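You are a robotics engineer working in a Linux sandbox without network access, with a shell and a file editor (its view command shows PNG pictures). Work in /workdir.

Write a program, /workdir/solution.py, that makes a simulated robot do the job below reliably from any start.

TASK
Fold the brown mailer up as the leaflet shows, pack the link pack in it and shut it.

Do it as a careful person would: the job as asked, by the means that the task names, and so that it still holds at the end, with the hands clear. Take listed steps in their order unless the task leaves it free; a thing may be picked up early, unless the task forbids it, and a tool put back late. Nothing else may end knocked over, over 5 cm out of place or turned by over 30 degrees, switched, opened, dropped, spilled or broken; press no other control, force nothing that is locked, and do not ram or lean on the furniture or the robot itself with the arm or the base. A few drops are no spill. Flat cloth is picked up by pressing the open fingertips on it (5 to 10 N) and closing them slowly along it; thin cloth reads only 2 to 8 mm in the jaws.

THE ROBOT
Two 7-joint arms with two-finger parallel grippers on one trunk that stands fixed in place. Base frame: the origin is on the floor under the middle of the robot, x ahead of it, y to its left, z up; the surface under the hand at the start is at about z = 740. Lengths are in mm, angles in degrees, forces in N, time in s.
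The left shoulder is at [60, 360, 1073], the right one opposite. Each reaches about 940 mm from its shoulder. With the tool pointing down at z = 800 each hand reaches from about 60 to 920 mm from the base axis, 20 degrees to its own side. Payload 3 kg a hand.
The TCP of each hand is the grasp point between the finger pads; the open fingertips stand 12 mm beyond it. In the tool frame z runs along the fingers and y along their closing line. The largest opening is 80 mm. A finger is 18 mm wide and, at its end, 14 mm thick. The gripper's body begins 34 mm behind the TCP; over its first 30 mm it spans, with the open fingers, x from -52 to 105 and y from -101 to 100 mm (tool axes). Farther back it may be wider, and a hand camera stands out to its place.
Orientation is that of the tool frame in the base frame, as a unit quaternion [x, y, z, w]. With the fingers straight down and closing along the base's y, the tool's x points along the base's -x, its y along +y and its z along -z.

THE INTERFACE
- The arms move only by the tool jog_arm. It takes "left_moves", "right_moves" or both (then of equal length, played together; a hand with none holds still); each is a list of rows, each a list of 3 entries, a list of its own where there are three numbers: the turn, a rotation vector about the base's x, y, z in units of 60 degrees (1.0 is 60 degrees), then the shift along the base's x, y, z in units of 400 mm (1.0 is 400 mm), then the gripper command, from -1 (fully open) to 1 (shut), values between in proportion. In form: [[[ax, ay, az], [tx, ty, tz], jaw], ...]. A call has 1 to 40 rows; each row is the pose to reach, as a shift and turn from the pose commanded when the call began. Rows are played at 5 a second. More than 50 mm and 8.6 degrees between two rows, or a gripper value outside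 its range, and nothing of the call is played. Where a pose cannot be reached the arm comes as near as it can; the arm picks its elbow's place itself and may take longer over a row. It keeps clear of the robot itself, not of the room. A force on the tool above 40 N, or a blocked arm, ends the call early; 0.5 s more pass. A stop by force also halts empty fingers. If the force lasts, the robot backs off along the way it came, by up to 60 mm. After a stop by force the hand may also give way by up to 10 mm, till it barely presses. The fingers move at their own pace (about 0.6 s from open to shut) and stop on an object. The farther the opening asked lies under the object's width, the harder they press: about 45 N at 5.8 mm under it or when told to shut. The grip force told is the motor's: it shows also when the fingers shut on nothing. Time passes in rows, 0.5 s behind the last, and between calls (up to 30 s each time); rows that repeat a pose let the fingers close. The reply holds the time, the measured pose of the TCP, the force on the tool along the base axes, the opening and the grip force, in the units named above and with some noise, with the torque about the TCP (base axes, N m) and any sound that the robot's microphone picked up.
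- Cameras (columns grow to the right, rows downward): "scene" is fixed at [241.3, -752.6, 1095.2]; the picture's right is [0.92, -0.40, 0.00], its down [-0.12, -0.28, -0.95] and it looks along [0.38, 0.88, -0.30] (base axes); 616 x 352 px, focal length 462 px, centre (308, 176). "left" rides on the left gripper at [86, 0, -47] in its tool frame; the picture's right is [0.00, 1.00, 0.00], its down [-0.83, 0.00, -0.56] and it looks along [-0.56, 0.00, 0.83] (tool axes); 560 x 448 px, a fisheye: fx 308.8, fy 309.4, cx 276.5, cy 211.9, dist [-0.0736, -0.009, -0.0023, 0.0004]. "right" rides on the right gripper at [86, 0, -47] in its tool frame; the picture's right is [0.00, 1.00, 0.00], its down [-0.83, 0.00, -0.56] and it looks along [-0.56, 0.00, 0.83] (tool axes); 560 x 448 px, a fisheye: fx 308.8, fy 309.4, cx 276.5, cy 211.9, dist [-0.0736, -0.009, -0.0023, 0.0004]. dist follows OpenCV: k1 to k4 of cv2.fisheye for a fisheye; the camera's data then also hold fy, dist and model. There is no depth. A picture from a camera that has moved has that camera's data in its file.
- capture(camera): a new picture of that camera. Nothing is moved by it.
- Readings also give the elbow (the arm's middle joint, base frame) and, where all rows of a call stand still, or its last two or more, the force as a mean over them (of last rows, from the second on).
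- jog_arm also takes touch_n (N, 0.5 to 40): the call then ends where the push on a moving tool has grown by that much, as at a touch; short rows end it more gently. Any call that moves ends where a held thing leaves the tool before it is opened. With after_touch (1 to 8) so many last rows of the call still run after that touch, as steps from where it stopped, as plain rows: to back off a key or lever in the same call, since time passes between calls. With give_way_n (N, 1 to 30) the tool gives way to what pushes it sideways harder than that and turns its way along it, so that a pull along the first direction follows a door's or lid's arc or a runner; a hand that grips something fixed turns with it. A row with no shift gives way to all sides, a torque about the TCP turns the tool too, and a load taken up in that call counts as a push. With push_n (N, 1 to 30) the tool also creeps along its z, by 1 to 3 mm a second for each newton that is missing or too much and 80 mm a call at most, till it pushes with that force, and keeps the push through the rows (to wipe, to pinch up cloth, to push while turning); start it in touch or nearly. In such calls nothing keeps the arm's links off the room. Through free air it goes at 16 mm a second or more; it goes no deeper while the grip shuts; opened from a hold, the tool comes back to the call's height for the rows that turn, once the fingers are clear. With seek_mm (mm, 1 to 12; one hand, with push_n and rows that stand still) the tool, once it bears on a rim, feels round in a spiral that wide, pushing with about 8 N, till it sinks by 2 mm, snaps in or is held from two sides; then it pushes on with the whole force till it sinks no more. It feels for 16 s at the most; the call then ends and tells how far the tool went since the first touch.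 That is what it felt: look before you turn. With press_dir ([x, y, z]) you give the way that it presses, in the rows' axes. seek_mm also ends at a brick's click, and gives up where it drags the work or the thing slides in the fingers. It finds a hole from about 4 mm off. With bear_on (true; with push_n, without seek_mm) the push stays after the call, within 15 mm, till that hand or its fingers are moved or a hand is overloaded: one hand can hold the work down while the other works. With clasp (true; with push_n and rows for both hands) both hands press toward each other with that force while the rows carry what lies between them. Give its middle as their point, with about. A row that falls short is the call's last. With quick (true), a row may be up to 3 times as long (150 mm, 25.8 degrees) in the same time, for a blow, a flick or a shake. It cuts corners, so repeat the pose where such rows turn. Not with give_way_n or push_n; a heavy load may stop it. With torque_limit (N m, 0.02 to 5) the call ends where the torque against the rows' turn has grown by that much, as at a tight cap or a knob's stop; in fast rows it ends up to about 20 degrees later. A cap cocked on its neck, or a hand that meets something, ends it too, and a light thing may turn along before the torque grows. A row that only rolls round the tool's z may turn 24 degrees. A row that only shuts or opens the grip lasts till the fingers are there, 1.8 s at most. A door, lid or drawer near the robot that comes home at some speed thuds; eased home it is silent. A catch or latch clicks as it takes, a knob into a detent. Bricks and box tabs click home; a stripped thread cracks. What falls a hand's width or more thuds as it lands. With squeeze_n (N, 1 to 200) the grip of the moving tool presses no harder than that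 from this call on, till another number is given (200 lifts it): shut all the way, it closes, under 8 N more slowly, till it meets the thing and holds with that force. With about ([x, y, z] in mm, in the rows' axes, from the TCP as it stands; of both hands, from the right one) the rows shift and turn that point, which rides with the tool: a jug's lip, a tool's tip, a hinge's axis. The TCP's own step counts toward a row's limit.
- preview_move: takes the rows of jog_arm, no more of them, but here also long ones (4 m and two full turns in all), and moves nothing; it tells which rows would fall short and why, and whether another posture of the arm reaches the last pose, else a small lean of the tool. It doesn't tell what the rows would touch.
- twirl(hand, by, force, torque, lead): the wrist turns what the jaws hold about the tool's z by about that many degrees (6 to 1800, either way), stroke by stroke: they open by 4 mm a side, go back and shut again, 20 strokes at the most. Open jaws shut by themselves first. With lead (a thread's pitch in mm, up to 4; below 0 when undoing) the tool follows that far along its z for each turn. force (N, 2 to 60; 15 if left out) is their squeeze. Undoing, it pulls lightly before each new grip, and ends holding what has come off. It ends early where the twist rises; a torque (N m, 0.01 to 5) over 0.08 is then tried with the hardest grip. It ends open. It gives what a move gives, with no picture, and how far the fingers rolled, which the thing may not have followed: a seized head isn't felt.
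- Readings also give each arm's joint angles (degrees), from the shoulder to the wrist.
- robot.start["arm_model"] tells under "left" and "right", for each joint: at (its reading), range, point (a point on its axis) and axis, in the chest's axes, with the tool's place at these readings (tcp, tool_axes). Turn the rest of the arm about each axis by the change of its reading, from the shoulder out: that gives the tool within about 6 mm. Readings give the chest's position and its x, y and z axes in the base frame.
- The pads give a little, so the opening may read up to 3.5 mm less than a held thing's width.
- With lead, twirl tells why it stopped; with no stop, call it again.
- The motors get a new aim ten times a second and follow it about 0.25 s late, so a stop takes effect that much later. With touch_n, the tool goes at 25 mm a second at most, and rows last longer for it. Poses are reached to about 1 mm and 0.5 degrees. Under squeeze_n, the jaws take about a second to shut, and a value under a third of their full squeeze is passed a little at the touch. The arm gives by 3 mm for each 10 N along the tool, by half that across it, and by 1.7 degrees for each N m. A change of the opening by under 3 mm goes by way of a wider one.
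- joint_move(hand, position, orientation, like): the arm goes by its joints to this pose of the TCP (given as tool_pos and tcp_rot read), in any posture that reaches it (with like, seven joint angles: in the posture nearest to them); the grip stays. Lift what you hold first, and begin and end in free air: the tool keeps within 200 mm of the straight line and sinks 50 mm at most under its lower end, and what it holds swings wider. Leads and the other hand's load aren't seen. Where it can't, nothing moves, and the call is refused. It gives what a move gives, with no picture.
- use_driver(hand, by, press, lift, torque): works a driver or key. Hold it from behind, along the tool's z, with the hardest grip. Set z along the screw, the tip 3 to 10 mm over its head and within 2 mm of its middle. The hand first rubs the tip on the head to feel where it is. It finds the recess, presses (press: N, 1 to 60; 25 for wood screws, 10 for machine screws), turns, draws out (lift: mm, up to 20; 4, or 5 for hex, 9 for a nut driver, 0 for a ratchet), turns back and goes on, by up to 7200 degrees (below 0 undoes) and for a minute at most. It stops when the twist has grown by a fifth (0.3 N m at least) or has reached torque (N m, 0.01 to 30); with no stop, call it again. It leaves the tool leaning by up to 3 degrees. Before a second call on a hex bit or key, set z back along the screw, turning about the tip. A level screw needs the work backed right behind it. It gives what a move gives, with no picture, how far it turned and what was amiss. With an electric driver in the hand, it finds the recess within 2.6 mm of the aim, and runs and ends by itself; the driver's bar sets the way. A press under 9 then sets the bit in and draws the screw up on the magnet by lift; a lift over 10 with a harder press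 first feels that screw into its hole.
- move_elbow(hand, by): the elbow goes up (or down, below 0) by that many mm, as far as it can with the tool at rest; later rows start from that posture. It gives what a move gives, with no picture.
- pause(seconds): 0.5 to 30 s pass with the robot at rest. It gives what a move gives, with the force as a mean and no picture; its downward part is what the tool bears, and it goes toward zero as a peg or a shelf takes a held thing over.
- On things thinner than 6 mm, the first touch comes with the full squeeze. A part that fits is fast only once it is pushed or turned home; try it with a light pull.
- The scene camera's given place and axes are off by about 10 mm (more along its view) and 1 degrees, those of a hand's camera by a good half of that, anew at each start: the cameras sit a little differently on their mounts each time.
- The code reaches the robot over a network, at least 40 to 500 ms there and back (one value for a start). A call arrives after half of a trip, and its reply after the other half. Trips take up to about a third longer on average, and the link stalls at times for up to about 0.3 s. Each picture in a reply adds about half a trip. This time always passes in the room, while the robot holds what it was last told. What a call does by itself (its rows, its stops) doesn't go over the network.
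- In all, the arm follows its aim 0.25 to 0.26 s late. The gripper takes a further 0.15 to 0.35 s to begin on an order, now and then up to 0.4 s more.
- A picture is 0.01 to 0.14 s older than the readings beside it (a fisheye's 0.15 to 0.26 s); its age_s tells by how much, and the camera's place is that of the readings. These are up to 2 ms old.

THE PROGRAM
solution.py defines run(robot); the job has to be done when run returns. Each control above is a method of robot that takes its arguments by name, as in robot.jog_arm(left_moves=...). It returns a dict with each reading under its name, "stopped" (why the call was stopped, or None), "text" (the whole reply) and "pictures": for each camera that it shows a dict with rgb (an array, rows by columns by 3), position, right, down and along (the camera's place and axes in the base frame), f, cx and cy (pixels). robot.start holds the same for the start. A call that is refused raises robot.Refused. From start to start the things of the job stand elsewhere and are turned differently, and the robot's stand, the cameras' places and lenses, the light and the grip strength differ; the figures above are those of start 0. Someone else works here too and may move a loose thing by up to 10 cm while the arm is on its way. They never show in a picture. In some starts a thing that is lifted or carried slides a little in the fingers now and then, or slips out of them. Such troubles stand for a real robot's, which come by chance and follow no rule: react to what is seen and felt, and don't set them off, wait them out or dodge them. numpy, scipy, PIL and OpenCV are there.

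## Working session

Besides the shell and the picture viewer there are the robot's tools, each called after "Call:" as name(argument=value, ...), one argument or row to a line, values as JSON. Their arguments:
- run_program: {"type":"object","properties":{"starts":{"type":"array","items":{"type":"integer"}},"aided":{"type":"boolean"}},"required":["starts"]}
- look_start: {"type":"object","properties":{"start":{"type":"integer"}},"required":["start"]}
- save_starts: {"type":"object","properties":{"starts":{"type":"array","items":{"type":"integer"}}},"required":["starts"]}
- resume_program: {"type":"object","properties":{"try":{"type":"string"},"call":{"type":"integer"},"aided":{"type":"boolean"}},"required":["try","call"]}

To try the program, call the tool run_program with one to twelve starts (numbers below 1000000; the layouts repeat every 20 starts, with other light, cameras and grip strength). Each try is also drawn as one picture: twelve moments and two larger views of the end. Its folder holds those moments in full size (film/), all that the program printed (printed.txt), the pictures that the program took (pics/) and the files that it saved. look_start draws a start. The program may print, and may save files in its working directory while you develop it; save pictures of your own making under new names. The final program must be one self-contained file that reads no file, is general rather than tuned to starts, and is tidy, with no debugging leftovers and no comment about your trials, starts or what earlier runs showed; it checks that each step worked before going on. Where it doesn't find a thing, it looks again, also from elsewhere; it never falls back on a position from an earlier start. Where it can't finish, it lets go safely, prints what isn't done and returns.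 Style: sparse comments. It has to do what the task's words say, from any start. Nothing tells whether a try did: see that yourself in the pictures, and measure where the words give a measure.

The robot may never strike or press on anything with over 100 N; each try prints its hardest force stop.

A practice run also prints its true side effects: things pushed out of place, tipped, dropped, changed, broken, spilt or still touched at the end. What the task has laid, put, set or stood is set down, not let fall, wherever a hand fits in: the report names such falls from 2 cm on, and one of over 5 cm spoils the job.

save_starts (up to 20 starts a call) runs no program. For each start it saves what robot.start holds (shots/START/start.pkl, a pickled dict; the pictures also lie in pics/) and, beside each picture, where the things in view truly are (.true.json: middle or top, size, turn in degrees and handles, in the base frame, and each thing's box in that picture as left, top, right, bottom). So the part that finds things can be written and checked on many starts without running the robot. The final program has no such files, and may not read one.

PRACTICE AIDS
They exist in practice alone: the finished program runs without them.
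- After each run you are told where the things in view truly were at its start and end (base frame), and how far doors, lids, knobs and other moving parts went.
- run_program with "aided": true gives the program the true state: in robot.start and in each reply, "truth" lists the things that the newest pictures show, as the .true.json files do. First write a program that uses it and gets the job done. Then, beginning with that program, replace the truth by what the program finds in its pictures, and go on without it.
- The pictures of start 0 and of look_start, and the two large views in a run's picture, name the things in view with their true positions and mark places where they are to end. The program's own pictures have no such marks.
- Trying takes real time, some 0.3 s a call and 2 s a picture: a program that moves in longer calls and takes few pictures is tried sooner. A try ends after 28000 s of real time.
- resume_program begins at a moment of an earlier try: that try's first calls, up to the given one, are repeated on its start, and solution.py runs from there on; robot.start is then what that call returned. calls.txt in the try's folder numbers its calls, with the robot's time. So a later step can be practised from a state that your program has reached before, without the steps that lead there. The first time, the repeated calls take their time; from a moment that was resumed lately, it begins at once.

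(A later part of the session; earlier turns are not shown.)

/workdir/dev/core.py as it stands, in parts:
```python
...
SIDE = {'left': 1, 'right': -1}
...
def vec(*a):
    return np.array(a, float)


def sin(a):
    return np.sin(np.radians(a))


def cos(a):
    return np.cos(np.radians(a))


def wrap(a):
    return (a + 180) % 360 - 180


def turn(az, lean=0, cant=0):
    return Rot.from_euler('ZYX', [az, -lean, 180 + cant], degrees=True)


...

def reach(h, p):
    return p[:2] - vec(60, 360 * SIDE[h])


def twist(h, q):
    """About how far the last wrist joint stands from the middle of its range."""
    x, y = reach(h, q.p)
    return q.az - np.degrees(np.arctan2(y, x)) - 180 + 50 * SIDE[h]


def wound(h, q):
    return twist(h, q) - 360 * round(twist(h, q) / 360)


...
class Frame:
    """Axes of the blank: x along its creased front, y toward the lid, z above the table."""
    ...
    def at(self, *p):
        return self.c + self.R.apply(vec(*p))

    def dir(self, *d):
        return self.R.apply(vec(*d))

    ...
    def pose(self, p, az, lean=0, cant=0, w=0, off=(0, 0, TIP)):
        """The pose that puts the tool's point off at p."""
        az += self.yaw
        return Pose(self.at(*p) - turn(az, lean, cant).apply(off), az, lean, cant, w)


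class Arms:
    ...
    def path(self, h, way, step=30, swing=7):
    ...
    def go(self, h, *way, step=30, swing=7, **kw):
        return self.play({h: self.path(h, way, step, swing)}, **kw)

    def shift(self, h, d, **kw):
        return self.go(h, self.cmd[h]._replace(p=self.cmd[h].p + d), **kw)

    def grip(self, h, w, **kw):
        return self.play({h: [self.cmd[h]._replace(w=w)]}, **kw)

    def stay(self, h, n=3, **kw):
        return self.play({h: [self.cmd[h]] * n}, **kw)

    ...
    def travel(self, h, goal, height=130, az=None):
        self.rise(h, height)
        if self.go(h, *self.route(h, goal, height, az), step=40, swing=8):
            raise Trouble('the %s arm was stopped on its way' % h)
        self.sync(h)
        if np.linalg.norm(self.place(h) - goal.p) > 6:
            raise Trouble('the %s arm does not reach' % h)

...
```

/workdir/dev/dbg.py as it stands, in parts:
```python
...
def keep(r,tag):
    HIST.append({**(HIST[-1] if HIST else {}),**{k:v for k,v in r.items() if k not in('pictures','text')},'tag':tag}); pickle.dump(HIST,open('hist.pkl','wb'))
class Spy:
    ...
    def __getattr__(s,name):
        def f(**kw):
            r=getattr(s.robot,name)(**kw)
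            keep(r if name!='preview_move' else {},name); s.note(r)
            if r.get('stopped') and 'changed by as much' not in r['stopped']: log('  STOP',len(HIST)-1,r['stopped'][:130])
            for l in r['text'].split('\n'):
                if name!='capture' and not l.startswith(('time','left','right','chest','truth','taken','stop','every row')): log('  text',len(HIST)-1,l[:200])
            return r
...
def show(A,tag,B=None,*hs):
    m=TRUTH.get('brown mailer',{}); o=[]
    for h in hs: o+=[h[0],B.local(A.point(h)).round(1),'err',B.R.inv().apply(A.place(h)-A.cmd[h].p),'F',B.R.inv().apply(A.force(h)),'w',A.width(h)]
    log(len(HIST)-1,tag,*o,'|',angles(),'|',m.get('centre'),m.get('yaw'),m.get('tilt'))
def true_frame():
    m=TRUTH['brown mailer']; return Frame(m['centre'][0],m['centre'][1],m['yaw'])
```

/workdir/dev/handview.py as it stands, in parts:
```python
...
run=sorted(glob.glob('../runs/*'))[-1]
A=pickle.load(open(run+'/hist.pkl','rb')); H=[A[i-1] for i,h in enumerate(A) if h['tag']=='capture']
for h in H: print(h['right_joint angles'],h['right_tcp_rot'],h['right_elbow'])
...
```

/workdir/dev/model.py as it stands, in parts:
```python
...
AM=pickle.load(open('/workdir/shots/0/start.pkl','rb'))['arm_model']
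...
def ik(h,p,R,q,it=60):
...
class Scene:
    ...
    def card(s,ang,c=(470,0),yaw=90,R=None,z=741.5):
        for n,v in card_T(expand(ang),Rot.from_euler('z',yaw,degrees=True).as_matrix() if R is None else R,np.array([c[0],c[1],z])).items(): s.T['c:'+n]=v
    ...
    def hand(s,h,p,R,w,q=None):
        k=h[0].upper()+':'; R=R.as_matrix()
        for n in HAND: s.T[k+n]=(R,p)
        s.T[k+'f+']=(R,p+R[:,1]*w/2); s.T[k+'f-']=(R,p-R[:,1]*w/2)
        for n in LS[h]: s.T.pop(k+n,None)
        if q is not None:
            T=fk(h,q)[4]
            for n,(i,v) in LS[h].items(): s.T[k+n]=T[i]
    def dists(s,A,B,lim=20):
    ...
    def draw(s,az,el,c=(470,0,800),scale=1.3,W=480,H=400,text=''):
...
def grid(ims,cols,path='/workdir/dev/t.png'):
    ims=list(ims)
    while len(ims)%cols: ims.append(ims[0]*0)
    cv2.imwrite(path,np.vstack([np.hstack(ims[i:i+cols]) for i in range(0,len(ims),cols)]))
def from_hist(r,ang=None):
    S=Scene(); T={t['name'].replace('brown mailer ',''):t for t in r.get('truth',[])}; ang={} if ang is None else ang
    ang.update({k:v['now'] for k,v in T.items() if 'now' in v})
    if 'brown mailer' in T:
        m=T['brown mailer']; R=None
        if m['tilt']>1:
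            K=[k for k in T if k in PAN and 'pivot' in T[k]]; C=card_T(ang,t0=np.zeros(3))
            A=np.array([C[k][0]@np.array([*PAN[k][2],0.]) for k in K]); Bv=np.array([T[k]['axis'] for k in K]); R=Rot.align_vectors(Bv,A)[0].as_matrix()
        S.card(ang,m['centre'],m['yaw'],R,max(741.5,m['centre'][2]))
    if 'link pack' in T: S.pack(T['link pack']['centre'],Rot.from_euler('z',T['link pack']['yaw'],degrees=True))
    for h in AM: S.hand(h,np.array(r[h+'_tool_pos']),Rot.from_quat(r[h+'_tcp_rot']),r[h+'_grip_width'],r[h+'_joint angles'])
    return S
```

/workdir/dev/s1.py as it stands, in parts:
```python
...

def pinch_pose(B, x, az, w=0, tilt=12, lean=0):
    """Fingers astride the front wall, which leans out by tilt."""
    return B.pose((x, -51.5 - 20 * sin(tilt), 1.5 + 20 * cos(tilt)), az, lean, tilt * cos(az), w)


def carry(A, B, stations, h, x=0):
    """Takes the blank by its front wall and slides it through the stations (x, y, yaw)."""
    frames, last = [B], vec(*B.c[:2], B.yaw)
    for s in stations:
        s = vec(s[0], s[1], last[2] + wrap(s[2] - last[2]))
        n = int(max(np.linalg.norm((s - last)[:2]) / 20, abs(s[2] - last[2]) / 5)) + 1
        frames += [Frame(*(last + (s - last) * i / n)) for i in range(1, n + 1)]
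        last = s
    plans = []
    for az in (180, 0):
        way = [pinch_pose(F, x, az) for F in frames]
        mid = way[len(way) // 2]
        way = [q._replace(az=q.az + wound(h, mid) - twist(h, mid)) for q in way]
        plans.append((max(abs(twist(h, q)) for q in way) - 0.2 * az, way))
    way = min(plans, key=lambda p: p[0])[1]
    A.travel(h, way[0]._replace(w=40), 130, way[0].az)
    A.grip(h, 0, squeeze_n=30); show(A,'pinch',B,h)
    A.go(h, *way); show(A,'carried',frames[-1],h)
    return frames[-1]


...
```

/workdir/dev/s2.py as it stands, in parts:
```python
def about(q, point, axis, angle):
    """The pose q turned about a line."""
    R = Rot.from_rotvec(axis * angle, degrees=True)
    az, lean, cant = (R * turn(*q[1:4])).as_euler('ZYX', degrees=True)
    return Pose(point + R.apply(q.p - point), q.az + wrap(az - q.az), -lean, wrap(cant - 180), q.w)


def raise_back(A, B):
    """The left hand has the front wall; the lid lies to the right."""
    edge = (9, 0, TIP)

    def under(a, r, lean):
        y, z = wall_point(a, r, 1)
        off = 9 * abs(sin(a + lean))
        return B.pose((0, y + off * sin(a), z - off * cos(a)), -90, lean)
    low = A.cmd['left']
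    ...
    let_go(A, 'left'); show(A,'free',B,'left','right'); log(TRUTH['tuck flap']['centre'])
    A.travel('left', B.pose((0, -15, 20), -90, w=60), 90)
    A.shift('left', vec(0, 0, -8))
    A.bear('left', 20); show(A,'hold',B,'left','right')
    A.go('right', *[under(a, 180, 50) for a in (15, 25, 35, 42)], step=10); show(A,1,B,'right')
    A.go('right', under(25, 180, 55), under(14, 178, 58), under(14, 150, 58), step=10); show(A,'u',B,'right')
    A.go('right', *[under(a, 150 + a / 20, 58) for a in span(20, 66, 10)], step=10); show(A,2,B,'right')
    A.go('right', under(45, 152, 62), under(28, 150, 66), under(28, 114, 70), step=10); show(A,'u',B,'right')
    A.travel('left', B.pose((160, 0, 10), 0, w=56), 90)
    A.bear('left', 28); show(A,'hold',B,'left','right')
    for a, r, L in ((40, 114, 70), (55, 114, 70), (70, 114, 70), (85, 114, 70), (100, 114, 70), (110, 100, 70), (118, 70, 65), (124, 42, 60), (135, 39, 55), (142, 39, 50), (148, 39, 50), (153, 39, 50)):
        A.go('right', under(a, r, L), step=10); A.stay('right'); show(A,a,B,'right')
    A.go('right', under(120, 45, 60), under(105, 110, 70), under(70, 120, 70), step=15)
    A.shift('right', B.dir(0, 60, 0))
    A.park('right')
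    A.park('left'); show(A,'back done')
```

View /workdir/dev/t.png

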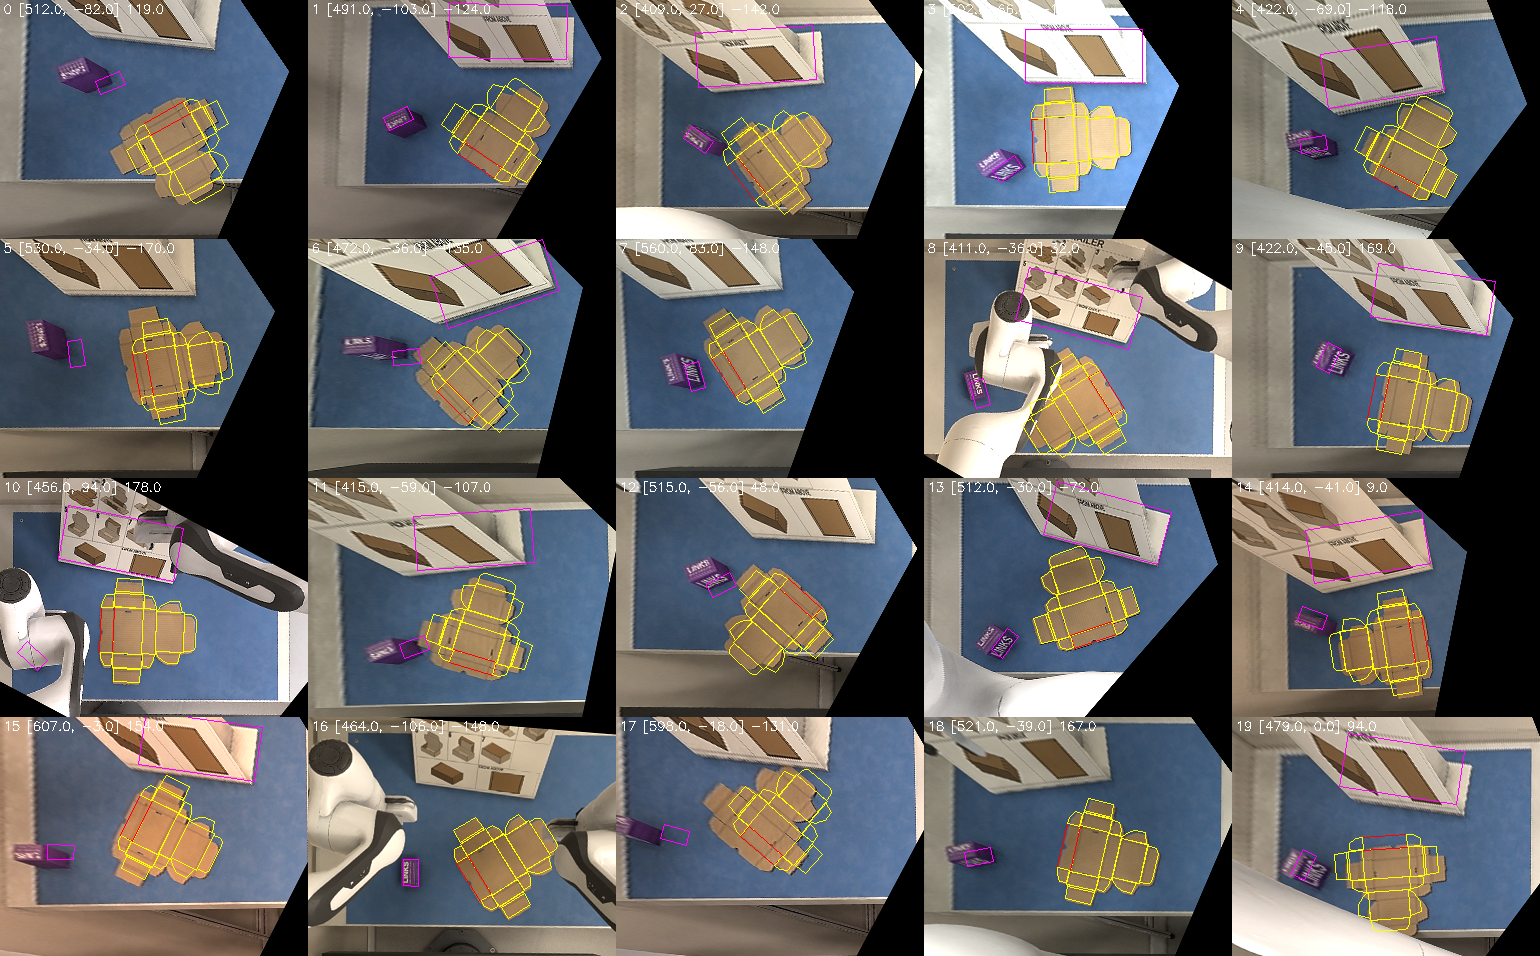

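```bash
cd /workdir; sed -i "s/B.pose((160, 0, 10), 0, w=56)/B.pose((164, 0, 10), 0, -13, w=56)/" dev/s2.py
cat > dev/s3.py <<'E'
def side_of(B, h):
    return 1 if B.dir(1, 0, 0)[1] * SIDE[h] > 0 else -1


def ear_way(B, s, t):
    """The inner finger goes round the ear and squeezes it against its wall."""
    steps = ((150, -26, 32), (108, -26, 32), (107, -8, 32), (103, 10, 32), (92, 18, 32), (78, 22, 32), (66, 22, 32), (66, 15, 18), (66, 8, 9))
    return [B.pose((s * x, t * (57 - u + w / 2), 34), 90 + 90 * s, 68, w=w) for x, u, w in steps]


def fold_ears(A, B, h):
    s = side_of(B, h)
    for t in (1, -1):
        way = ear_way(B, s, t)
        if t > 0:
            A.travel(h, way[0], 100)
        for q in way:
            A.go(h, q, step=8); A.stay(h); show(A,'ear',B,h)
        A.go(h, way[-3], way[-3], way[-3]._replace(p=way[-3].p + B.dir(s * 84, 0, 0)), step=15); show(A,'out',B,h)
        if t > 0:
            A.go(h, ear_way(B, s, -1)[0])


def flap_pose(B, s, a, r, lean, y=-25):
    off = 1.5 + 9 * abs(sin(a + lean))
    return B.pose((s * (83.3 + r * cos(a) + off * sin(a)), y, 1.5 + r * sin(a) - off * cos(a)), 90 + 90 * s, lean)


def astride(B, s, inner, cant, outer=85):
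    """The inner pad's tip at inner (x, z), the outer pad's tip at x = outer."""
    w = (outer - inner[0]) / cos(cant)
    return B.pose((s * (inner[0] + outer) / 2, 0, inner[1] - w / 2 * sin(cant)), -90, 0, -s * cant, w)


def roll_way(B, s):
    return [astride(B, s, (x, z), c, o) for x, z, c, o in (
        (185, 66, 30, 228), (140, 72, 30, 183), (100, 86, 30, 143), (70, 84, 30, 113), (52, 70, 30, 95), (43, 53, 30, 85),
        (44, 43, 22, 85), (47, 34, 12, 85), (53, 27, 4, 85), (60, 22, 0, 85), (68, 19, 0, 85))]
E
cat > dev/chk.py <<'E'
import sys; sys.path.insert(0,'/workdir/dev')
from model import *
def load(*names):
    G={}
    for n in ('core',)+names: exec(open(f'/workdir/dev/{n}.py').read(),G)
    return G
Q={'left':[6,-27,-2,154,-1,53,6],'right':[6,-27,-2,154,-1,53,6]}
def put(S,G,h,q,reset=False):
    R=G['turn'](*q[1:4])
    if reset:
        Q[h]=G['HOME'][h]; az=q.az+G['wound'](h,q)-G['twist'](h,q); p0=np.array([430,330*G['SIDE'][h],1020.])
        for k in np.linspace(0,1,12): Q[h],e=ik(h,p0+(q.p-p0)*k,G['turn'](180+(az-180)*k,q.lean*k,q.cant*k),Q[h])
    Q[h],e=ik(h,q.p,R,Q[h]); S.hand(h,q.p,R,q.w,Q[h]); return e
def report(S,tag,lim=15):
    print(tag,[(d,a,b) for d,a,b in S.dists('L','R',lim+15)[:2]],[(d,a,b[2:]) for d,a,b in S.dists(('L','R'),('c','t'),lim/2) if a[2]!='f'][:4])
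E
cat > /tmp/c1.py <<'E'
import sys; sys.path.insert(0,'/workdir/dev')
from chk import *
G=load('s1','s2','s3'); out=[]
for h,y in (('right',-60),('left',-200)):
    B=G['Frame'](470,y,-90); g=G['OTHER'][h]; s=G['side_of'](B,h); S=Scene()
    hold=G['pinch_pose'](B,-s*60,90+90*s,3); print(put(S,G,g,hold,True),Q[g].round())
    S.card(dict(fw=78,bw=80),B.c,-90)
    for t in (1,-1):
        for i,q in enumerate(G['ear_way'](B,s,t)):
            e=put(S,G,h,q,i==0 and t>0)
            if i in(0,3,6,8): report(S,f'ear {t} {i} {e:.3f} {Q[h].round()}')
            if i==6 and h=='right': out.append(S.draw(200,35,B.c+(0,0,60),1.0,400,320))
    for i,q in enumerate(G['roll_way'](B,s)):
        S.card(dict(fw=78,bw=80,fe=88,be=88,ow=90,wt=45,iw=45),B.c,-90)
        e=put(S,G,h,q,i==0)
        if i in(0,5,7,10): report(S,f'roll {i} {e:.3f} {Q[h].round()}')
        if i in(5,10) and h=='right': out.append(S.draw(180,15,B.c+(0,0,60),1.0,400,320))
grid(out,4)
E
python3 /tmp/c1.py
```

```text
4.3049595314473845e-05 [ 34.  27.   7. 135. -53.  14.   1.]
ear 1 0 0.000 [ -8.  40.   5. 120.  77.  68.  22.] [] [(6.5, 'R:bbox', 'table')]
ear 1 3 0.000 [ -5.  37.   9. 126.  83.  64.  19.] [] [(3.5, 'R:bbox', 'right inner wall'), (6.5, 'R:bbox', 'table')]
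ear 1 6 0.000 [ -3.  37.  11. 128.  87.  61.  18.] [] [(-2.9, 'R:body', 'right back ear'), (-0.1, 'R:bbox', 'right back ear'), (3.5, 'R:bbox', 'right wall top'), (3.6, 'R:body', 'right lid wing')]
ear 1 8 0.000 [ -3.  37.  11. 127.  87.  61.  18.] [] [(-2.9, 'R:body', 'right back ear'), (-0.1, 'R:bbox', 'right back ear'), (3.5, 'R:bbox', 'right wall top'), (3.6, 'R:body', 'right lid wing')]
ear -1 0 0.000 [-11.  27.   6. 152.  84.  65.   2.] [] [(6.5, 'R:bbox', 'table')]
ear -1 3 0.000 [ -7.  29.  10. 146.  90.  63.   6.] [] [(3.5, 'R:bbox', 'right inner wall'), (6.5, 'R:bbox', 'table')]
ear -1 6 0.000 [ -4.  30.  13. 144.  94.  61.   7.] [] [(-2.8, 'R:body', 'right front ear'), (-0.0, 'R:bbox', 'right front ear'), (3.5, 'R:bbox', 'right wall top'), (3.8, 'R:bbox', 'right inner wall')]
ear -1 8 0.000 [ -4.  30.  13. 144.  95.  61.   6.] [] [(-2.8, 'R:body', 'right front ear'), (-0.0, 'R:bbox', 'right front ear'), (3.5, 'R:bbox', 'right wall top'), (3.8, 'R:bbox', 'right inner wall')]
roll 0 0.000 [ 18.  15. -11. 146.  69.  35. -56.] [] []
roll 5 0.000 [ 28.  21.  -1. 139.  81.  27. -49.] [] []
roll 7 0.000 [ 41.  23.  -8. 140.  53.  17. -17.] [(-16.1, 'L:l6a', 'R:l5'), (12.8, 'L:body', 'R:body')] []
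roll 10 0.000 [ 55.  26. -21. 140.  32.  18.   5.] [(-17.6, 'L:l6a', 'R:l5'), (5.5, 'L:l7', 'R:l5')] []
8.489954008242567e-07 [  13.   21.   -9.  147. -115.   -2.   31.]
ear 1 0 0.000 [  7.  48.  22. 108.  94.  46.  25.] [] [(6.5, 'L:bbox', 'table')]
ear 1 3 0.000 [ 10.  48.  26. 109. 101.  42.  22.] [] [(3.5, 'L:bbox', 'left inner wall'), (6.5, 'L:bbox', 'table')]
ear 1 6 0.000 [ 13.  50.  27. 106. 103.  39.  21.] [] [(-2.9, 'L:body', 'left back ear'), (-0.1, 'L:bbox', 'left back ear'), (3.5, 'L:bbox', 'left wall top'), (3.6, 'L:body', 'left lid wing')]
ear 1 8 0.000 [ 13.  50.  27. 106. 103.  39.  21.] [] [(-2.9, 'L:body', 'left back ear'), (-0.1, 'L:bbox', 'left back ear'), (3.5, 'L:bbox', 'left wall top'), (3.6, 'L:body', 'left lid wing')]
ear -1 0 0.000 [  4.  37.  32. 137. 119.  47.  -1.] [] [(6.5, 'L:bbox', 'table')]
ear -1 3 0.000 [  8.  42.  32. 127. 118.  42.   4.] [] [(3.5, 'L:bbox', 'left inner wall'), (6.5, 'L:bbox', 'table')]
ear -1 6 0.000 [ 12.  45.  32. 120. 119.  39.   6.] [] [(-2.8, 'L:body', 'left front ear'), (-0.0, 'L:bbox', 'left front ear'), (3.5, 'L:bbox', 'left wall top'), (3.8, 'L:bbox', 'left inner wall')]
ear -1 8 0.000 [ 12.  45.  32. 120. 119.  39.   5.] [] [(-2.8, 'L:body', 'left front ear'), (-0.0, 'L:bbox', 'left front ear'), (3.5, 'L:bbox', 'left wall top'), (3.8, 'L:bbox', 'left inner wall')]
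roll 0 0.000 [ 27.  26.  14. 131.  75.  18. -33.] [] []
roll 5 0.000 [ 40.  38.  13. 114.  63.  13. -12.] [] []
roll 7 0.000 [ 61.  40. -11. 110.  35.  25.  22.] [(11.8, 'L:body', 'R:body'), (28.9, 'L:body', 'R:l7')] []
roll 10 0.000 [ 69.  44. -20. 106.  24.  35.  34.] [(7.2, 'L:body', 'R:body'), (17.7, 'L:bulge', 'R:l7')] []
```

View /workdir/dev/t.png

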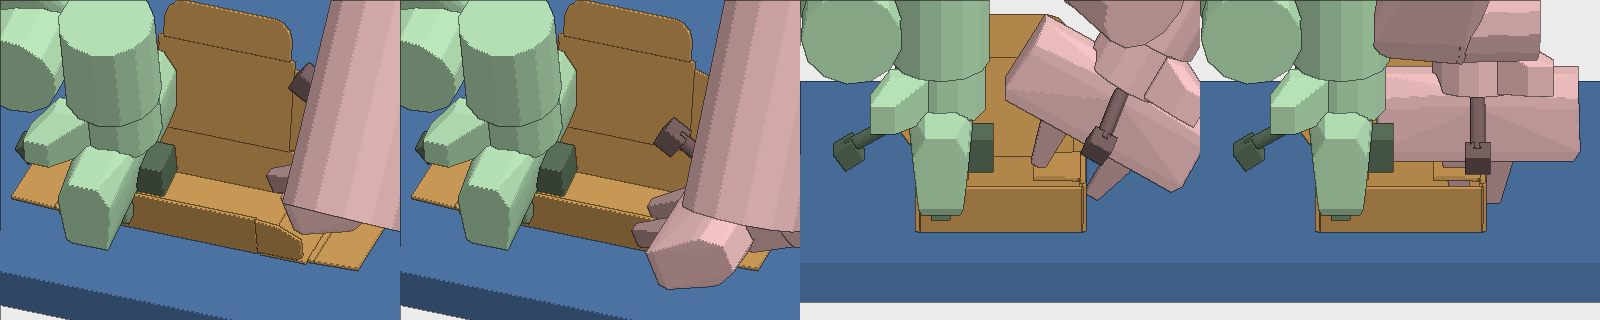

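```bash
cd /workdir; python3 - <<'E'
s=open('dev/s2.py').read()
a=s.index("def about"); b=s.index("def raise_back")
ab=s[a:b]; s=s[:a]+s[b:]
open('dev/s2.py','w').write(s)
c=open('dev/core.py').read()
c=c.replace("def reach(",ab+"def reach(")
open('dev/core.py','w').write(c)
s=open('dev/s1.py').read()
a=s.index("def pinch_pose")
s=s[:a]+'''def pinch_pose(B, x, az, w=0, tilt=11, lean=0):
    """Fingers astride the front wall, which leans out by tilt."""
    return about(B.pose((x, -51.5, 22 - lean / 5), az, lean, w=w), B.at(0, -51.5, 1.5), B.dir(1, 0, 0), tilt)


def between(B, stations):
    frames, last = [B], vec(*B.c[:2], B.yaw)
    for s in stations:
        s = vec(s[0], s[1], last[2] + wrap(s[2] - last[2]))
        n = int(max(np.linalg.norm((s - last)[:2]) / 20, abs(s[2] - last[2]) / 5)) + 1
        frames += [Frame(*(last + (s - last) * i / n)) for i in range(1, n + 1)]
        last = s
    return frames


def carry(A, B, stations, h, x=0, azs=(180, 0), lean=0):
    """Takes the blank by its front wall and slides it through the stations (x, y, yaw)."""
    frames, plans = between(B, stations), []
    for az in azs:
        way = [pinch_pose(F, x, az, lean=lean) for F in frames]
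        mid = way[len(way) // 2]
        turns = [q.az + wrap(mid.az - q.az) for q in way]
        way = [q._replace(az=t + wound(h, mid) - twist(h, mid)) for q, t in zip(way, turns)]
        plans.append((max(abs(twist(h, q)) for q in way) - 0.2 * az, way))
    way = min(plans, key=lambda p: p[0])[1]
    first = way[0]._replace(w=36)
    A.travel(h, first._replace(p=first.p + turn(*first[1:4]).apply([0, 0, -45])), 130, first.az)
    A.go(h, first, step=15)
    A.grip(h, 0, squeeze_n=40); show(A,'pinch',B,h)
    A.go(h, *way); show(A,'carried',frames[-1],h)
    return frames[-1]


def let_go(A, h, w=36, back=45):
    A.grip(h, w)
    A.shift(h, turn(*A.cmd[h][1:4]).apply([0, 0, -back]), step=15)
'''
open('dev/s1.py','w').write(s)
E
cat > dev/e15.py <<'E'
def run(robot):
    A=Arms(Spy(robot)); A.robot.capture(camera='scene'); B=true_frame()
    B=carry(A,B,[(B.c[0],-60,-90)],'left',-48,(180,),-25)
    fold_ears(A,B,'right'); A.robot.capture(camera='scene'); show(A,'end')
E
./mk core dbg s1 s2 s3 e15
```

```text
(no output)
```

Call:
resume_program(
  try="029_start16",
  call=83,
  aided=true,
)

```text
start 16: the program ran to its end; ended at 244 s after 46 calls; force stops 2, the hardest at 42 N; side effects: mailer front is still touched; picture: runs/030_start16/film.png
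truly, at the start (base frame, mm): brown mailer middle [464.0, -106.0, 741.0], turned -148.0 degrees; link pack middle [446.0, 184.0, 755.0], turned -1.0 degrees; brown mailer inside top [466.0, -109.0, 743.0], turned -148.0 degrees; brown mailer right lid wing middle [468.0, -281.0, 741.0], turned to 0.0 degrees (shut 90.0, open 0.0); brown mailer tuck flap middle [580.0, -293.0, 741.0], turned to -0.0 degrees (shut 90.0, open 0.0); brown mailer lid middle [543.0, -233.0, 741.0], turned to -0.0 degrees (shut 90.0, open 0.0); brown mailer right back ear middle [416.0, -222.0, 741.0], turned to 0.0 degrees (shut 90.0, open 0.0); brown mailer back wall middle [504.0, -170.0, 741.0], turned to -0.0 degrees (shut 90.0, open 0.0); brown mailer left lid wing middle [619.0, -187.0, 741.0], turned to 0.0 degrees (shut 90.0, open 0.0); brown mailer right outer wall middle [373.0, -162.0, 741.0], turned to -0.0 degrees (shut 90.0, open 0.0); brown mailer right wall top middle [350.0, -177.0, 741.0], turned to -0.0 degrees (shut 90.0, open 0.0); brown mailer left back ear middle [590.0, -115.0, 741.0], turned to 0.0 degrees (shut 90.0, open 0.0); brown mailer right inner wall middle [327.0, -191.0, 741.0], turned to 0.0 degrees (shut 90.0, open 0.0); brown mailer left front ear middle [512.0, 11.0, 741.0], turned to -0.0 degrees (shut 90.0, open 0.0); brown mailer left outer wall middle [556.0, -49.0, 741.0], turned to -0.0 degrees (shut 90.0, open 0.0); brown mailer right front ear middle [339.0, -96.0, 741.0], turned to -0.0 degrees (shut 90.0, open 0.0)
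truly, at the end (base frame, mm): brown mailer middle [432.0, -58.0, 742.0], turned -129.0 degrees; link pack middle [446.0, 184.0, 755.0], turned -1.0 degrees; brown mailer inside top [436.0, -61.0, 744.0], turned -129.0 degrees; brown mailer front wall middle [389.0, -23.0, 765.0], turned to 80.2 degrees (shut 90.0, open 0.0); brown mailer left front ear middle [452.0, 57.0, 765.0], turned to -2.9 degrees (shut 90.0, open 0.0); brown mailer right back ear middle [412.0, -160.0, 770.0], turned to 55.7 degrees (shut 90.0, open 0.0); brown mailer right lid wing middle [460.0, -195.0, 824.0], turned to -8.0 degrees (shut 90.0, open 0.0); brown mailer left outer wall middle [500.0, 26.0, 743.0], turned to 0.8 degrees (shut 90.0, open 0.0); brown mailer right wall top middle [348.0, -163.0, 742.0], turned to -0.5 degrees (shut 90.0, open 0.0); brown mailer right inner wall middle [331.0, -184.0, 742.0], turned to 0.3 degrees (shut 90.0, open 0.0); brown mailer right outer wall middle [365.0, -142.0, 742.0], turned to 1.0 degrees (shut 90.0, open 0.0); brown mailer left wall top middle [517.0, 47.0, 744.0], turned to 0.8 degrees (shut 90.0, open 0.0); brown mailer back wall middle [483.0, -98.0, 763.0], turned to 58.0 degrees (shut 90.0, open 0.0); brown mailer left inner wall middle [533.0, 68.0, 745.0], turned to 0.6 degrees (shut 90.0, open 0.0); brown mailer left back ear middle [546.0, -18.0, 762.0], turned to 0.1 degrees (shut 90.0, open 0.0); brown mailer lid middle [514.0, -124.0, 825.0], turned to -1.3 degrees (shut 90.0, open 0.0)
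truly, parts that move: brown mailer right lid wing turns from 90 (shut) to 0 (open) degrees: 0 at the start, -21.7 to 0 on the way, -8 at the end; brown mailer tuck flap turns from 90 (shut) to 0 (open) degrees: -0 at the start, -1.2 to 3.1 on the way, -0.9 at the end; brown mailer lid turns from 90 (shut) to 0 (open) degrees: -0 at the start, -1.3 to 13.5 on the way, -1.3 at the end; brown mailer right back ear turns from 90 (shut) to 0 (open) degrees: 0 at the start, 0 to 98.7 on the way, 55.7 at the end; brown mailer back wall turns from 90 (shut) to 0 (open) degrees: -0 at the start, -0 to 107 on the way, 58 at the end; brown mailer left lid wing turns from 90 (shut) to 0 (open) degrees: 0 at the start, 0 to 0 on the way, 0 at the end; brown mailer right outer wall turns from 90 (shut) to 0 (open) degrees: -0 at the start, -0.9 to 2.8 on the way, 1 at the end; brown mailer right wall top turns from 90 (shut) to 0 (open) degrees: -0 at the start, -0.8 to 0.5 on the way, -0.5 at the end
```

```bash
cd /workdir; tail -3 runs/029_start16/calls.txt; ./lg | cut -c1-200; ./clr - 24
```

```text
81 166.4 s jog_arm
82 168.9 s joint_move
83 169.2 s capture
4 pinch l [-52.1, -52.5, 27.4] err [-0.8, 0.7, 0.9] F [-1.7, 1.4, 3.7] w 3.1 | bw=52 fw=79 lfe=-3 low=2 rfe=-2 | [527.0, -108.0, 745.0] -133.0 2
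5 carried l [-47.6, -60.9, 27.4] err [0.3, -0.5, 0.8] F [-0.8, 1.0, 0.0] w 3.1 | bw=52 fw=79 lfe=-3 low=2 rfe=-2 | [414.0, -88.0, 745.0] -133.0 2
8 ear r [149.7, 98.0, 33.8] err [-0.3, -0.9, -0.2] F [0.3, 0.1, -0.2] w 32.3 | bw=52 fw=79 lfe=-3 low=2 rfe=-2 | [414.0, -88.0, 745.0] -133.0 2
10 ear r [108.7, 98.3, 32.2] err [0.7, -0.6, -1.8] F [-0.3, 0.9, 0.4] w 32.3 | bw=52 fw=79 lfe=-3 low=2 rfe=-2 | [414.0, -88.0, 745.0] -133.0 2
12 ear r [106.9, 79.8, 32.1] err [-0.1, -1.1, -1.9] F [-0.4, -0.3, -0.4] w 32.3 | bw=54 fw=79 lfe=-3 low=2 rfe=-2 | [414.0, -88.0, 745.0] -133.0 2
14 ear r [103.4, 62.0, 32.1] err [0.4, -1.0, -1.9] F [0.5, 0.8, -0.4] w 32.3 | bw=58 fw=79 lfe=-3 low=2 rfe=-2 | [414.0, -88.0, 745.0] -133.0 2
16 ear r [92.9, 53.9, 32.9] err [0.9, -1.0, -1.1] F [0.6, 1.1, 0.3] w 32.3 | bw=64 fw=79 lfe=-3 low=2 rfe=-2 | [413.0, -88.0, 745.0] -133.0 2
18 ear r [78.5, 50.3, 33.0] err [0.5, -0.6, -1.0] F [0.8, 0.2, -0.5] w 32.3 | bw=73 fw=79 lfe=-3 low=2 rfe=-2 | [413.0, -88.0, 745.0] -133.0 2
20 ear r [67.2, 50.2, 33.3] err [1.2, -0.7, -0.7] F [0.0, 0.4, 0.0] w 32.3 | bw=79 fw=81 lfe=-3 low=2 rfe=-2 | [413.0, -88.0, 746.0] -133.0 3
22 ear r [67.5, 50.3, 33.4] err [1.5, -0.7, -0.6] F [1.2, 1.0, 0.4] w 18.3 | bw=79 fw=81 lfe=-3 low=2 rfe=-2 | [413.0, -88.0, 746.0] -133.0 3
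24 ear r [67.1, 53.2, 33.6] err [1.1, -0.3, -0.5] F [0.5, 0.9, 0.3] w 8.5 | bw=77 fw=81 lfe=-3 low=2 rfe=-2 | [413.0, -88.0, 746.0] -133.0 3
25 out r [150.8, 51.0, 32.9] err [0.8, -0.0, -1.1] F [-0.4, 1.0, 0.2] w 31.5 | bw=58 fw=79 lfe=-3 low=2 rfe=-2 | [414.0, -88.0, 745.0] -133.0 2
28 ear r [149.9, -99.6, 32.9] err [-0.1, -0.6, -1.0] F [0.0, 0.5, -0.7] w 31.5 | bw=66 fw=79 lfe=-3 low=2 rbe=14 rfe=-2 | [413.0, -88.0, 745.0] -133.0 2
30 ear r [116.8, -98.6, 32.9] err [8.8, 0.2, -1.0] F [22.2, -1.3, 2.0] w 35.7 | bw=66 fw=96 lfe=-3 low=2 rbe=37 rfe=-2 | [414.0, -76.0, 754.0] -133.0 14
32 ear r [116.4, -82.3, 33.1] err [9.4, -1.5, -0.8] F [21.6, -3.7, 1.7] w 35.8 | bw=64 fw=95 lfe=-3 rbe=41 rfe=-2 row=3 | [423.0, -75.0, 753.0] -129.0 13
  STOP 33 stopped in row 3 (right hand): the held thing left the tool; the commanded pose is now the measured one
34 ear r [112.5, -63.6, 32.5] err [-0.1, 0.0, -0.5] F [6.3, -1.8, 0.4] w 31.5 | bw=65 fw=92 lfe=-3 rbe=63 rfe=-2 | [433.0, -73.0, 752.0] -123.0 11
36 ear r [100.5, -53.6, 34.4] err [8.5, 1.3, 0.5] F [23.3, -2.5, 2.4] w 31.1 | bw=68 fw=97 lfe=-3 rbe=86 rfe=-2 | [437.0, -63.0, 753.0] -119.0 12
38 ear r [93.0, -49.5, 33.6] err [14.9, 1.5, -0.1] F [37.8, -2.1, 2.7] w 30.1 | bw=68 fw=99 lfe=-3 rbe=89 rfe=-2 row=2 | [438.0, -57.0, 752.0] -118.0 12
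  STOP 39 stopped in row 2 (right hand): the force on the tool passed its limit at 42 N (the readings are from after the stop); the commande
40 ear r [93.2, -50.0, 33.5] err [0.4, -0.5, 0.0] F [8.0, -2.4, -0.4] w 31.7 | bw=63 fw=93 lfe=-3 rbe=71 rfe=-2 | [440.0, -52.0, 752.0] -123.0 11
42 ear r [76.8, -47.0, 35.4] err [10.8, 3.7, 1.4] F [27.6, 1.4, 2.9] w 18.8 | bw=81 fw=98 lfe=-3 rbe=99 rfe=-2 rW=-11 | [439.0, -43.0, 753.0] -122.0 12
44 ear r [76.1, -48.7, 35.3] err [10.1, 4.5, 1.3] F [25.7, 2.6, 4.1] w 10.4 | bw=85 fw=99 lfe=-3 low=2 rbe=98 rfe=-2 rW=-22 | [436.0, -43.0, 753.0] -123.0 12
45 out r [148.6, -51.3, 34.6] err [-1.4, -0.3, 0.6] F [-0.2, 0.2, -0.4] w 32.3 | bw=58 fw=80 lfe=-3 rbe=56 rfe=-2 rW=-8 | [432.0, -58.0, 742.0] -129.0 0
46 end | bw=58 fw=80 lfe=-3 rbe=56 rfe=-2 rW=-8 | [432.0, -58.0, 742.0] -129.0 0
11:R:cam-c:tuck flap -3.4; 12:R:bbox-t:table 4.3; 15:R:body-c:right lid wing -5.5; 15:R:cam-c:lid 8.4; 17:R:body-c:lid -5.8; 17:R:body-c:right back ear 8.5; 20:R:body-c:back wall 0.5; 31:R:body-c:right inner wall 4.5; 35:R:body-c:right wall top 9.2; 37:R:bbox-c:right inner wall -6.6; 42:L:body-c:front wall 9.5; 42:R:stalk-c:right lid wing 4.0; 42:L:body-c:left front ear 12.0; 43:L:body-c:tuck flap 6.9; 44:R:cam-c:right lid wing -11.8; 44:R:body-c:right outer wall 9.8; 44:L:body-c:left lid wing -3.9; 44:L:body-c:lid -3.3; 44:L:body-c:back wall 4.5; 44:L:body-c:left back ear 10.9
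```

```bash
cd /workdir; python3 - <<'E'
s=open('dev/dbg.py').read()
s=s.replace("keep(r if name!='preview_move' else {},name); s.note(r)","keep({**(r if name!='preview_move' else {}),'kw':kw},name); s.note(r)")
open('dev/dbg.py','w').write(s)
E
cat > clr <<'E'
#!/usr/bin/env python3
# clr RUN|- [lim] [from] [to]: closest hand-hand and non-finger hand-card/table approaches, also along the rows
import sys,glob; sys.path.insert(0,'/workdir/dev')
from model import *
run=sorted(glob.glob('/workdir/runs/*'))[-1] if sys.argv[1]=='-' else glob.glob('/workdir/runs/'+sys.argv[1]+'*')[0]
lim=float(sys.argv[2]) if len(sys.argv)>2 else 15
lo=int(sys.argv[3]) if len(sys.argv)>3 else 0; hi=int(sys.argv[4]) if len(sys.argv)>4 else 9999
H=pickle.load(open(run+'/hist.pkl','rb')); ang={}; best={}
def note(S,i,card=True):
    for d,a,b in S.dists('L','R',lim)+[x for x in S.dists(('L','R'),('c','t') if card else 't',lim/2) if x[1][2]!='f']:
        if d<best.get((a,b),(99,))[0]: best[a,b]=(d,i)
for i,r in enumerate(H):
    if lo<=i<=hi and i and r['tag']=='jog_arm' and 'kw' in r:
        o=H[i-1]
        for h in AM:
            rows=r['kw'].get(h+'_moves') or []; q=o[h+'_joint angles']
            far=max([np.linalg.norm(w[1])*400 for w in rows]+[0])>60
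            for w in rows[:-1] if far else []:
                p=np.array(o[h+'_tool_pos'])+np.array(w[1])*400; R=Rot.from_rotvec(np.array(w[0])*60,degrees=True)*Rot.from_quat(o[h+'_tcp_rot'])
                q,e=ik(h,p,R,q,15); S.hand(h,p,R,40*(1-w[2]),q); note(S,i-.5)
    S=from_hist(r,ang)
    if lo<=i<=hi: note(S,i)
print('; '.join(f'{i}:{a}-{b.replace("c:","")} {d}' for (a,b),(d,i) in sorted(best.items(),key=lambda x:x[1][1])))
E
python3 - <<'E'
import pickle,numpy as np,glob
H=pickle.load(open(sorted(glob.glob('/workdir/runs/*'))[-1]+'/hist.pkl','rb'))
for i in range(0,5):
    r=H[i]; print(i,r['tag'],r['left_tool_pos'],r['left_tcp_rot'],r['left_joint angles'],[(t['centre'],t['yaw']) for t in r['truth'] if t['name']=='brown mailer'])
E
```

```text
0 start [429.4, 330.1, 1020.7] [-0.001, 1.0, -0.002, 0.001] [6.2, -27.9, -1.7, 154.6, -0.7, 53.1, 5.3] [([468.0, -85.0, 742.0], -180.0)]
1 capture [429.4, 330.1, 1020.7] [-0.001, 1.0, -0.002, 0.001] [6.2, -27.9, -1.7, 154.6, -0.7, 53.1, 5.3] [([468.0, -85.0, 742.0], -180.0)]
2 jog_arm [529.2, -7.1, 816.8] [0.899, 0.371, -0.156, 0.173] [27.2, 30.8, 7.7, 118.2, 44.8, 32.5, -140.1] [([468.0, -85.0, 742.0], -180.0)]
3 jog_arm [521.8, -27.2, 777.7] [0.898, 0.372, -0.16, 0.171] [27.8, 36.9, 9.6, 115.2, 46.1, 29.0, -140.8] [([468.0, -85.0, 741.0], -180.0)]
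4 jog_arm [522.0, -27.2, 778.4] [0.899, 0.372, -0.158, 0.173] [27.9, 36.7, 9.6, 115.4, 46.2, 28.6, -140.8] [([527.0, -108.0, 745.0], -133.0)]
```

```bash
cd /workdir; python3 - <<'E'
s=open('dev/s1.py').read()
s=s.replace("""        turns = [q.az + wrap(mid.az - q.az) for q in way]
        way = [q._replace(az=t + wound(h, mid) - twist(h, mid)) for q, t in zip(way, turns)]
""","""        way = [q._replace(az=q.az + wound(h, mid) - twist(h, mid)) for q in way]
""")
open('dev/s1.py','w').write(s)
E
./mk core dbg s1 s2 s3 e15
```

```text
(no output)
```

Call:
resume_program(
  try="029_start16",
  call=83,
  aided=true,
)

```text
start 16: the program ran to its end; ended at 245 s after 46 calls; force stops 0; side effects: mailer front is still touched; picture: runs/031_start16/film.png
truly, at the start (base frame, mm): brown mailer middle [464.0, -106.0, 741.0], turned -148.0 degrees; link pack middle [446.0, 184.0, 755.0], turned -1.0 degrees; brown mailer inside top [466.0, -109.0, 743.0], turned -148.0 degrees; brown mailer right lid wing middle [468.0, -281.0, 741.0], turned to 0.0 degrees (shut 90.0, open 0.0); brown mailer tuck flap middle [580.0, -293.0, 741.0], turned to -0.0 degrees (shut 90.0, open 0.0); brown mailer lid middle [543.0, -233.0, 741.0], turned to -0.0 degrees (shut 90.0, open 0.0); brown mailer right back ear middle [416.0, -222.0, 741.0], turned to 0.0 degrees (shut 90.0, open 0.0); brown mailer back wall middle [504.0, -170.0, 741.0], turned to -0.0 degrees (shut 90.0, open 0.0); brown mailer left lid wing middle [619.0, -187.0, 741.0], turned to 0.0 degrees (shut 90.0, open 0.0); brown mailer right outer wall middle [373.0, -162.0, 741.0], turned to -0.0 degrees (shut 90.0, open 0.0); brown mailer right wall top middle [350.0, -177.0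, 741.0], turned to -0.0 degrees (shut 90.0, open 0.0); brown mailer left back ear middle [590.0, -115.0, 741.0], turned to 0.0 degrees (shut 90.0, open 0.0); brown mailer right inner wall middle [327.0, -191.0, 741.0], turned to 0.0 degrees (shut 90.0, open 0.0); brown mailer left front ear middle [512.0, 11.0, 741.0], turned to -0.0 degrees (shut 90.0, open 0.0); brown mailer left outer wall middle [556.0, -49.0, 741.0], turned to -0.0 degrees (shut 90.0, open 0.0); brown mailer right front ear middle [339.0, -96.0, 741.0], turned to -0.0 degrees (shut 90.0, open 0.0)
truly, at the end (base frame, mm): brown mailer middle [467.0, -58.0, 742.0], turned -90.0 degrees; link pack middle [446.0, 184.0, 755.0], turned -1.0 degrees; brown mailer inside top [471.0, -58.0, 743.0], turned -90.0 degrees; brown mailer left front ear middle [410.0, 44.0, 765.0], turned to -2.5 degrees (shut 90.0, open 0.0); brown mailer front wall middle [411.0, -58.0, 765.0], turned to 78.8 degrees (shut 90.0, open 0.0); brown mailer right inner wall middle [467.0, -219.0, 742.0], turned to 0.6 degrees (shut 90.0, open 0.0); brown mailer right wall top middle [467.0, -193.0, 742.0], turned to -0.6 degrees (shut 90.0, open 0.0); brown mailer right outer wall middle [467.0, -165.0, 742.0], turned to 0.5 degrees (shut 90.0, open 0.0); brown mailer right front ear middle [433.0, -136.0, 768.0], turned to 94.6 degrees (shut 90.0, open 0.0); brown mailer left outer wall middle [467.0, 50.0, 743.0], turned to 0.5 degrees (shut 90.0, open 0.0); brown mailer left wall top middle [466.0, 77.0, 743.0], turned to -0.0 degrees (shut 90.0, open 0.0); brown mailer right back ear middle [513.0, -139.0, 773.0], turned to 88.5 degrees (shut 90.0, open 0.0); brown mailer left inner wall middle [466.0, 103.0, 743.0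], turned to -0.0 degrees (shut 90.0, open 0.0); brown mailer left back ear middle [531.0, 44.0, 761.0], turned to 0.0 degrees (shut 90.0, open 0.0); brown mailer back wall middle [532.0, -58.0, 762.0], turned to 54.9 degrees (shut 90.0, open 0.0); brown mailer left lid wing middle [575.0, 31.0, 823.0], turned to 0.0 degrees (shut 90.0, open 0.0)
truly, parts that move: brown mailer right lid wing turns from 90 (shut) to 0 (open) degrees: 0 at the start, -1.4 to 0 on the way, -1.3 at the end; brown mailer tuck flap turns from 90 (shut) to 0 (open) degrees: -0 at the start, -1.1 to -0 on the way, -1.1 at the end; brown mailer lid turns from 90 (shut) to 0 (open) degrees: -0 at the start, -0.3 to 1.2 on the way, -0.2 at the end; brown mailer right back ear turns from 90 (shut) to 0 (open) degrees: 0 at the start, 0 to 172 on the way, 88.5 at the end; brown mailer back wall turns from 90 (shut) to 0 (open) degrees: -0 at the start, -0 to 86 on the way, 54.9 at the end; brown mailer left lid wing turns from 90 (shut) to 0 (open) degrees: 0 at the start, 0 to 0 on the way, 0 at the end; brown mailer right outer wall turns from 90 (shut) to 0 (open) degrees: -0 at the start, -0 to 0.5 on the way, 0.5 at the end; brown mailer right wall top turns from 90 (shut) to 0 (open) degrees: -0 at the start, -0.6 to -0 on the way, -0.6 at the end
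```

```bash
cd /workdir; ./lg | cut -c1-200; ./clr - 24
```

```text
4 pinch l [-46.3, -55.7, 25.8] err [1.7, 0.6, -0.7] F [0.7, 0.6, 0.8] w 2.8 | bw=57 fw=78 lfe=-2 rfe=-2 | [468.0, -86.0, 742.0] -180.0 0
5 carried l [-48.5, -57.5, 26.6] err [-0.5, -1.1, 0.0] F [0.4, 0.4, -0.2] w 2.8 | bw=56 fw=78 lfe=-2 rfe=-2 | [467.0, -58.0, 742.0] -90.0 1
8 ear r [149.9, 98.1, 34.7] err [-0.1, -0.9, 0.8] F [0.1, -0.2, 0.3] w 32.0 | bw=56 fw=78 lfe=-2 rfe=-2 | [467.0, -58.0, 742.0] -90.0 1
10 ear r [111.0, 99.8, 36.1] err [3.0, 0.9, 2.2] F [7.8, 3.0, 3.8] w 31.6 | bw=53 fw=79 lfe=-2 rbe=4 rfe=-2 | [467.0, -54.0, 742.0] -89.0 0
12 ear r [107.0, 80.5, 36.6] err [-0.0, -0.5, 2.6] F [3.5, 0.6, 2.1] w 32.0 | bw=73 fw=79 lfe=-2 rbe=26 rfe=-2 | [467.0, -55.0, 742.0] -89.0 0
14 ear r [102.2, 62.0, 35.6] err [-0.8, -1.0, 1.6] F [1.0, 0.5, 1.6] w 32.0 | bw=85 fw=79 lfe=-2 rbe=47 rfe=-2 | [467.0, -56.0, 742.0] -89.0 0
16 ear r [92.1, 53.9, 36.1] err [0.1, -1.1, 2.1] F [2.0, 0.6, 1.7] w 32.0 | bw=84 fw=79 lfe=-2 rbe=71 rfe=-2 | [467.0, -58.0, 742.0] -90.0 0
18 ear r [77.2, 50.5, 35.0] err [-0.8, -0.5, 1.1] F [0.9, 0.3, -1.2] w 32.3 | bw=72 fw=79 lfe=-2 rbe=100 rfe=-2 | [467.0, -58.0, 742.0] -90.0 0
20 ear r [65.6, 50.4, 36.1] err [-0.4, -0.6, 2.2] F [0.8, 1.0, 0.2] w 32.2 | bw=72 fw=79 lfe=-2 rbe=121 rfe=-2 | [466.0, -58.0, 742.0] -90.0 0
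22 ear r [65.9, 50.6, 36.1] err [-0.1, -0.4, 2.1] F [-0.7, 1.0, 0.8] w 17.6 | bw=80 fw=79 lfe=-2 rbe=140 rfe=-2 | [466.0, -58.0, 742.0] -90.0 0
24 ear r [64.9, 53.1, 36.0] err [-1.1, -0.3, 2.0] F [1.0, 0.4, -1.2] w 9.0 | bw=82 fw=79 lfe=-2 rbe=161 rfe=-2 | [466.0, -58.0, 742.0] -90.0 0
25 out r [149.0, 50.9, 35.5] err [-1.0, 0.0, 1.5] F [-0.4, 0.7, -1.2] w 32.3 | bw=58 fw=79 lfe=-2 rbe=89 rfe=-2 | [467.0, -58.0, 742.0] -90.0 0
28 ear r [149.5, -99.0, 35.6] err [-0.5, 0.1, 1.6] F [-0.4, -0.6, 1.3] w 32.3 | bw=57 fw=79 lfe=-2 rbe=89 rfe=-2 | [467.0, -58.0, 742.0] -90.0 0
30 ear r [108.0, -99.8, 35.4] err [-0.0, -0.7, 1.4] F [-0.0, -0.7, -0.1] w 32.3 | bw=57 fw=79 lfe=-2 rbe=89 rfe=-2 | [467.0, -58.0, 742.0] -90.0 0
32 ear r [106.2, -82.5, 35.5] err [-0.8, -1.4, 1.5] F [-0.4, -1.4, 1.7] w 32.0 | bw=56 fw=79 lfe=-2 rbe=89 rfe=17 | [468.0, -57.0, 742.0] -89.0 0
34 ear r [102.8, -64.4, 35.2] err [-0.2, -1.3, 1.2] F [0.7, -1.4, 0.0] w 32.0 | bw=56 fw=78 lfe=-2 rbe=88 rfe=50 | [468.0, -57.0, 742.0] -89.0 0
36 ear r [90.8, -57.2, 35.6] err [-1.2, -2.1, 1.6] F [0.6, -1.4, 0.8] w 31.9 | bw=56 fw=79 lfe=-2 rbe=88 rfe=75 | [468.0, -57.0, 742.0] -89.0 0
38 ear r [76.9, -53.0, 35.7] err [-1.1, -1.9, 1.7] F [0.7, -0.6, -0.3] w 32.2 | bw=56 fw=78 lfe=-2 rbe=88 rfe=104 | [467.0, -58.0, 742.0] -90.0 0
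40 ear r [65.0, -52.2, 36.1] err [-1.0, -1.1, 2.1] F [0.9, 0.1, -0.1] w 32.3 | bw=56 fw=78 lfe=-2 rbe=88 rfe=127 | [467.0, -58.0, 742.0] -90.0 0
42 ear r [65.0, -52.5, 36.3] err [-1.0, -1.4, 2.3] F [0.8, -1.7, -0.1] w 17.7 | bw=55 fw=79 lfe=-2 rbe=88 rfe=140 | [468.0, -57.0, 742.0] -89.0 0
44 ear r [65.0, -55.5, 35.6] err [-1.0, -1.9, 1.6] F [0.3, -1.7, -0.1] w 8.2 | bw=55 fw=79 lfe=-2 rbe=88 rfe=170 | [468.0, -57.0, 742.0] -89.0 0
45 out r [149.3, -51.8, 36.8] err [-0.7, -0.8, 2.8] F [-0.8, 0.1, 0.3] w 32.7 | bw=55 fw=79 lfe=-2 rbe=88 rfe=95 | [467.0, -58.0, 742.0] -90.0 0
46 end | bw=55 fw=79 lfe=-2 rbe=88 rfe=95 | [467.0, -58.0, 742.0] -90.0 0
6:L:body-front wall 10.6; 6:R:bbox-t:table 5.4; 19:R:body-right lid wing 1.9; 21:R:body-right front ear 10.1; 23:R:bbox-right outer wall 7.7; 24:R:cam-right lid wing 1.7; 24:R:cam-lid 9.1; 24:R:stalk-right lid wing 10.4; 33:R:bbox-right inner wall 3.6; 43:R:bbox-right wall top 4.1
```

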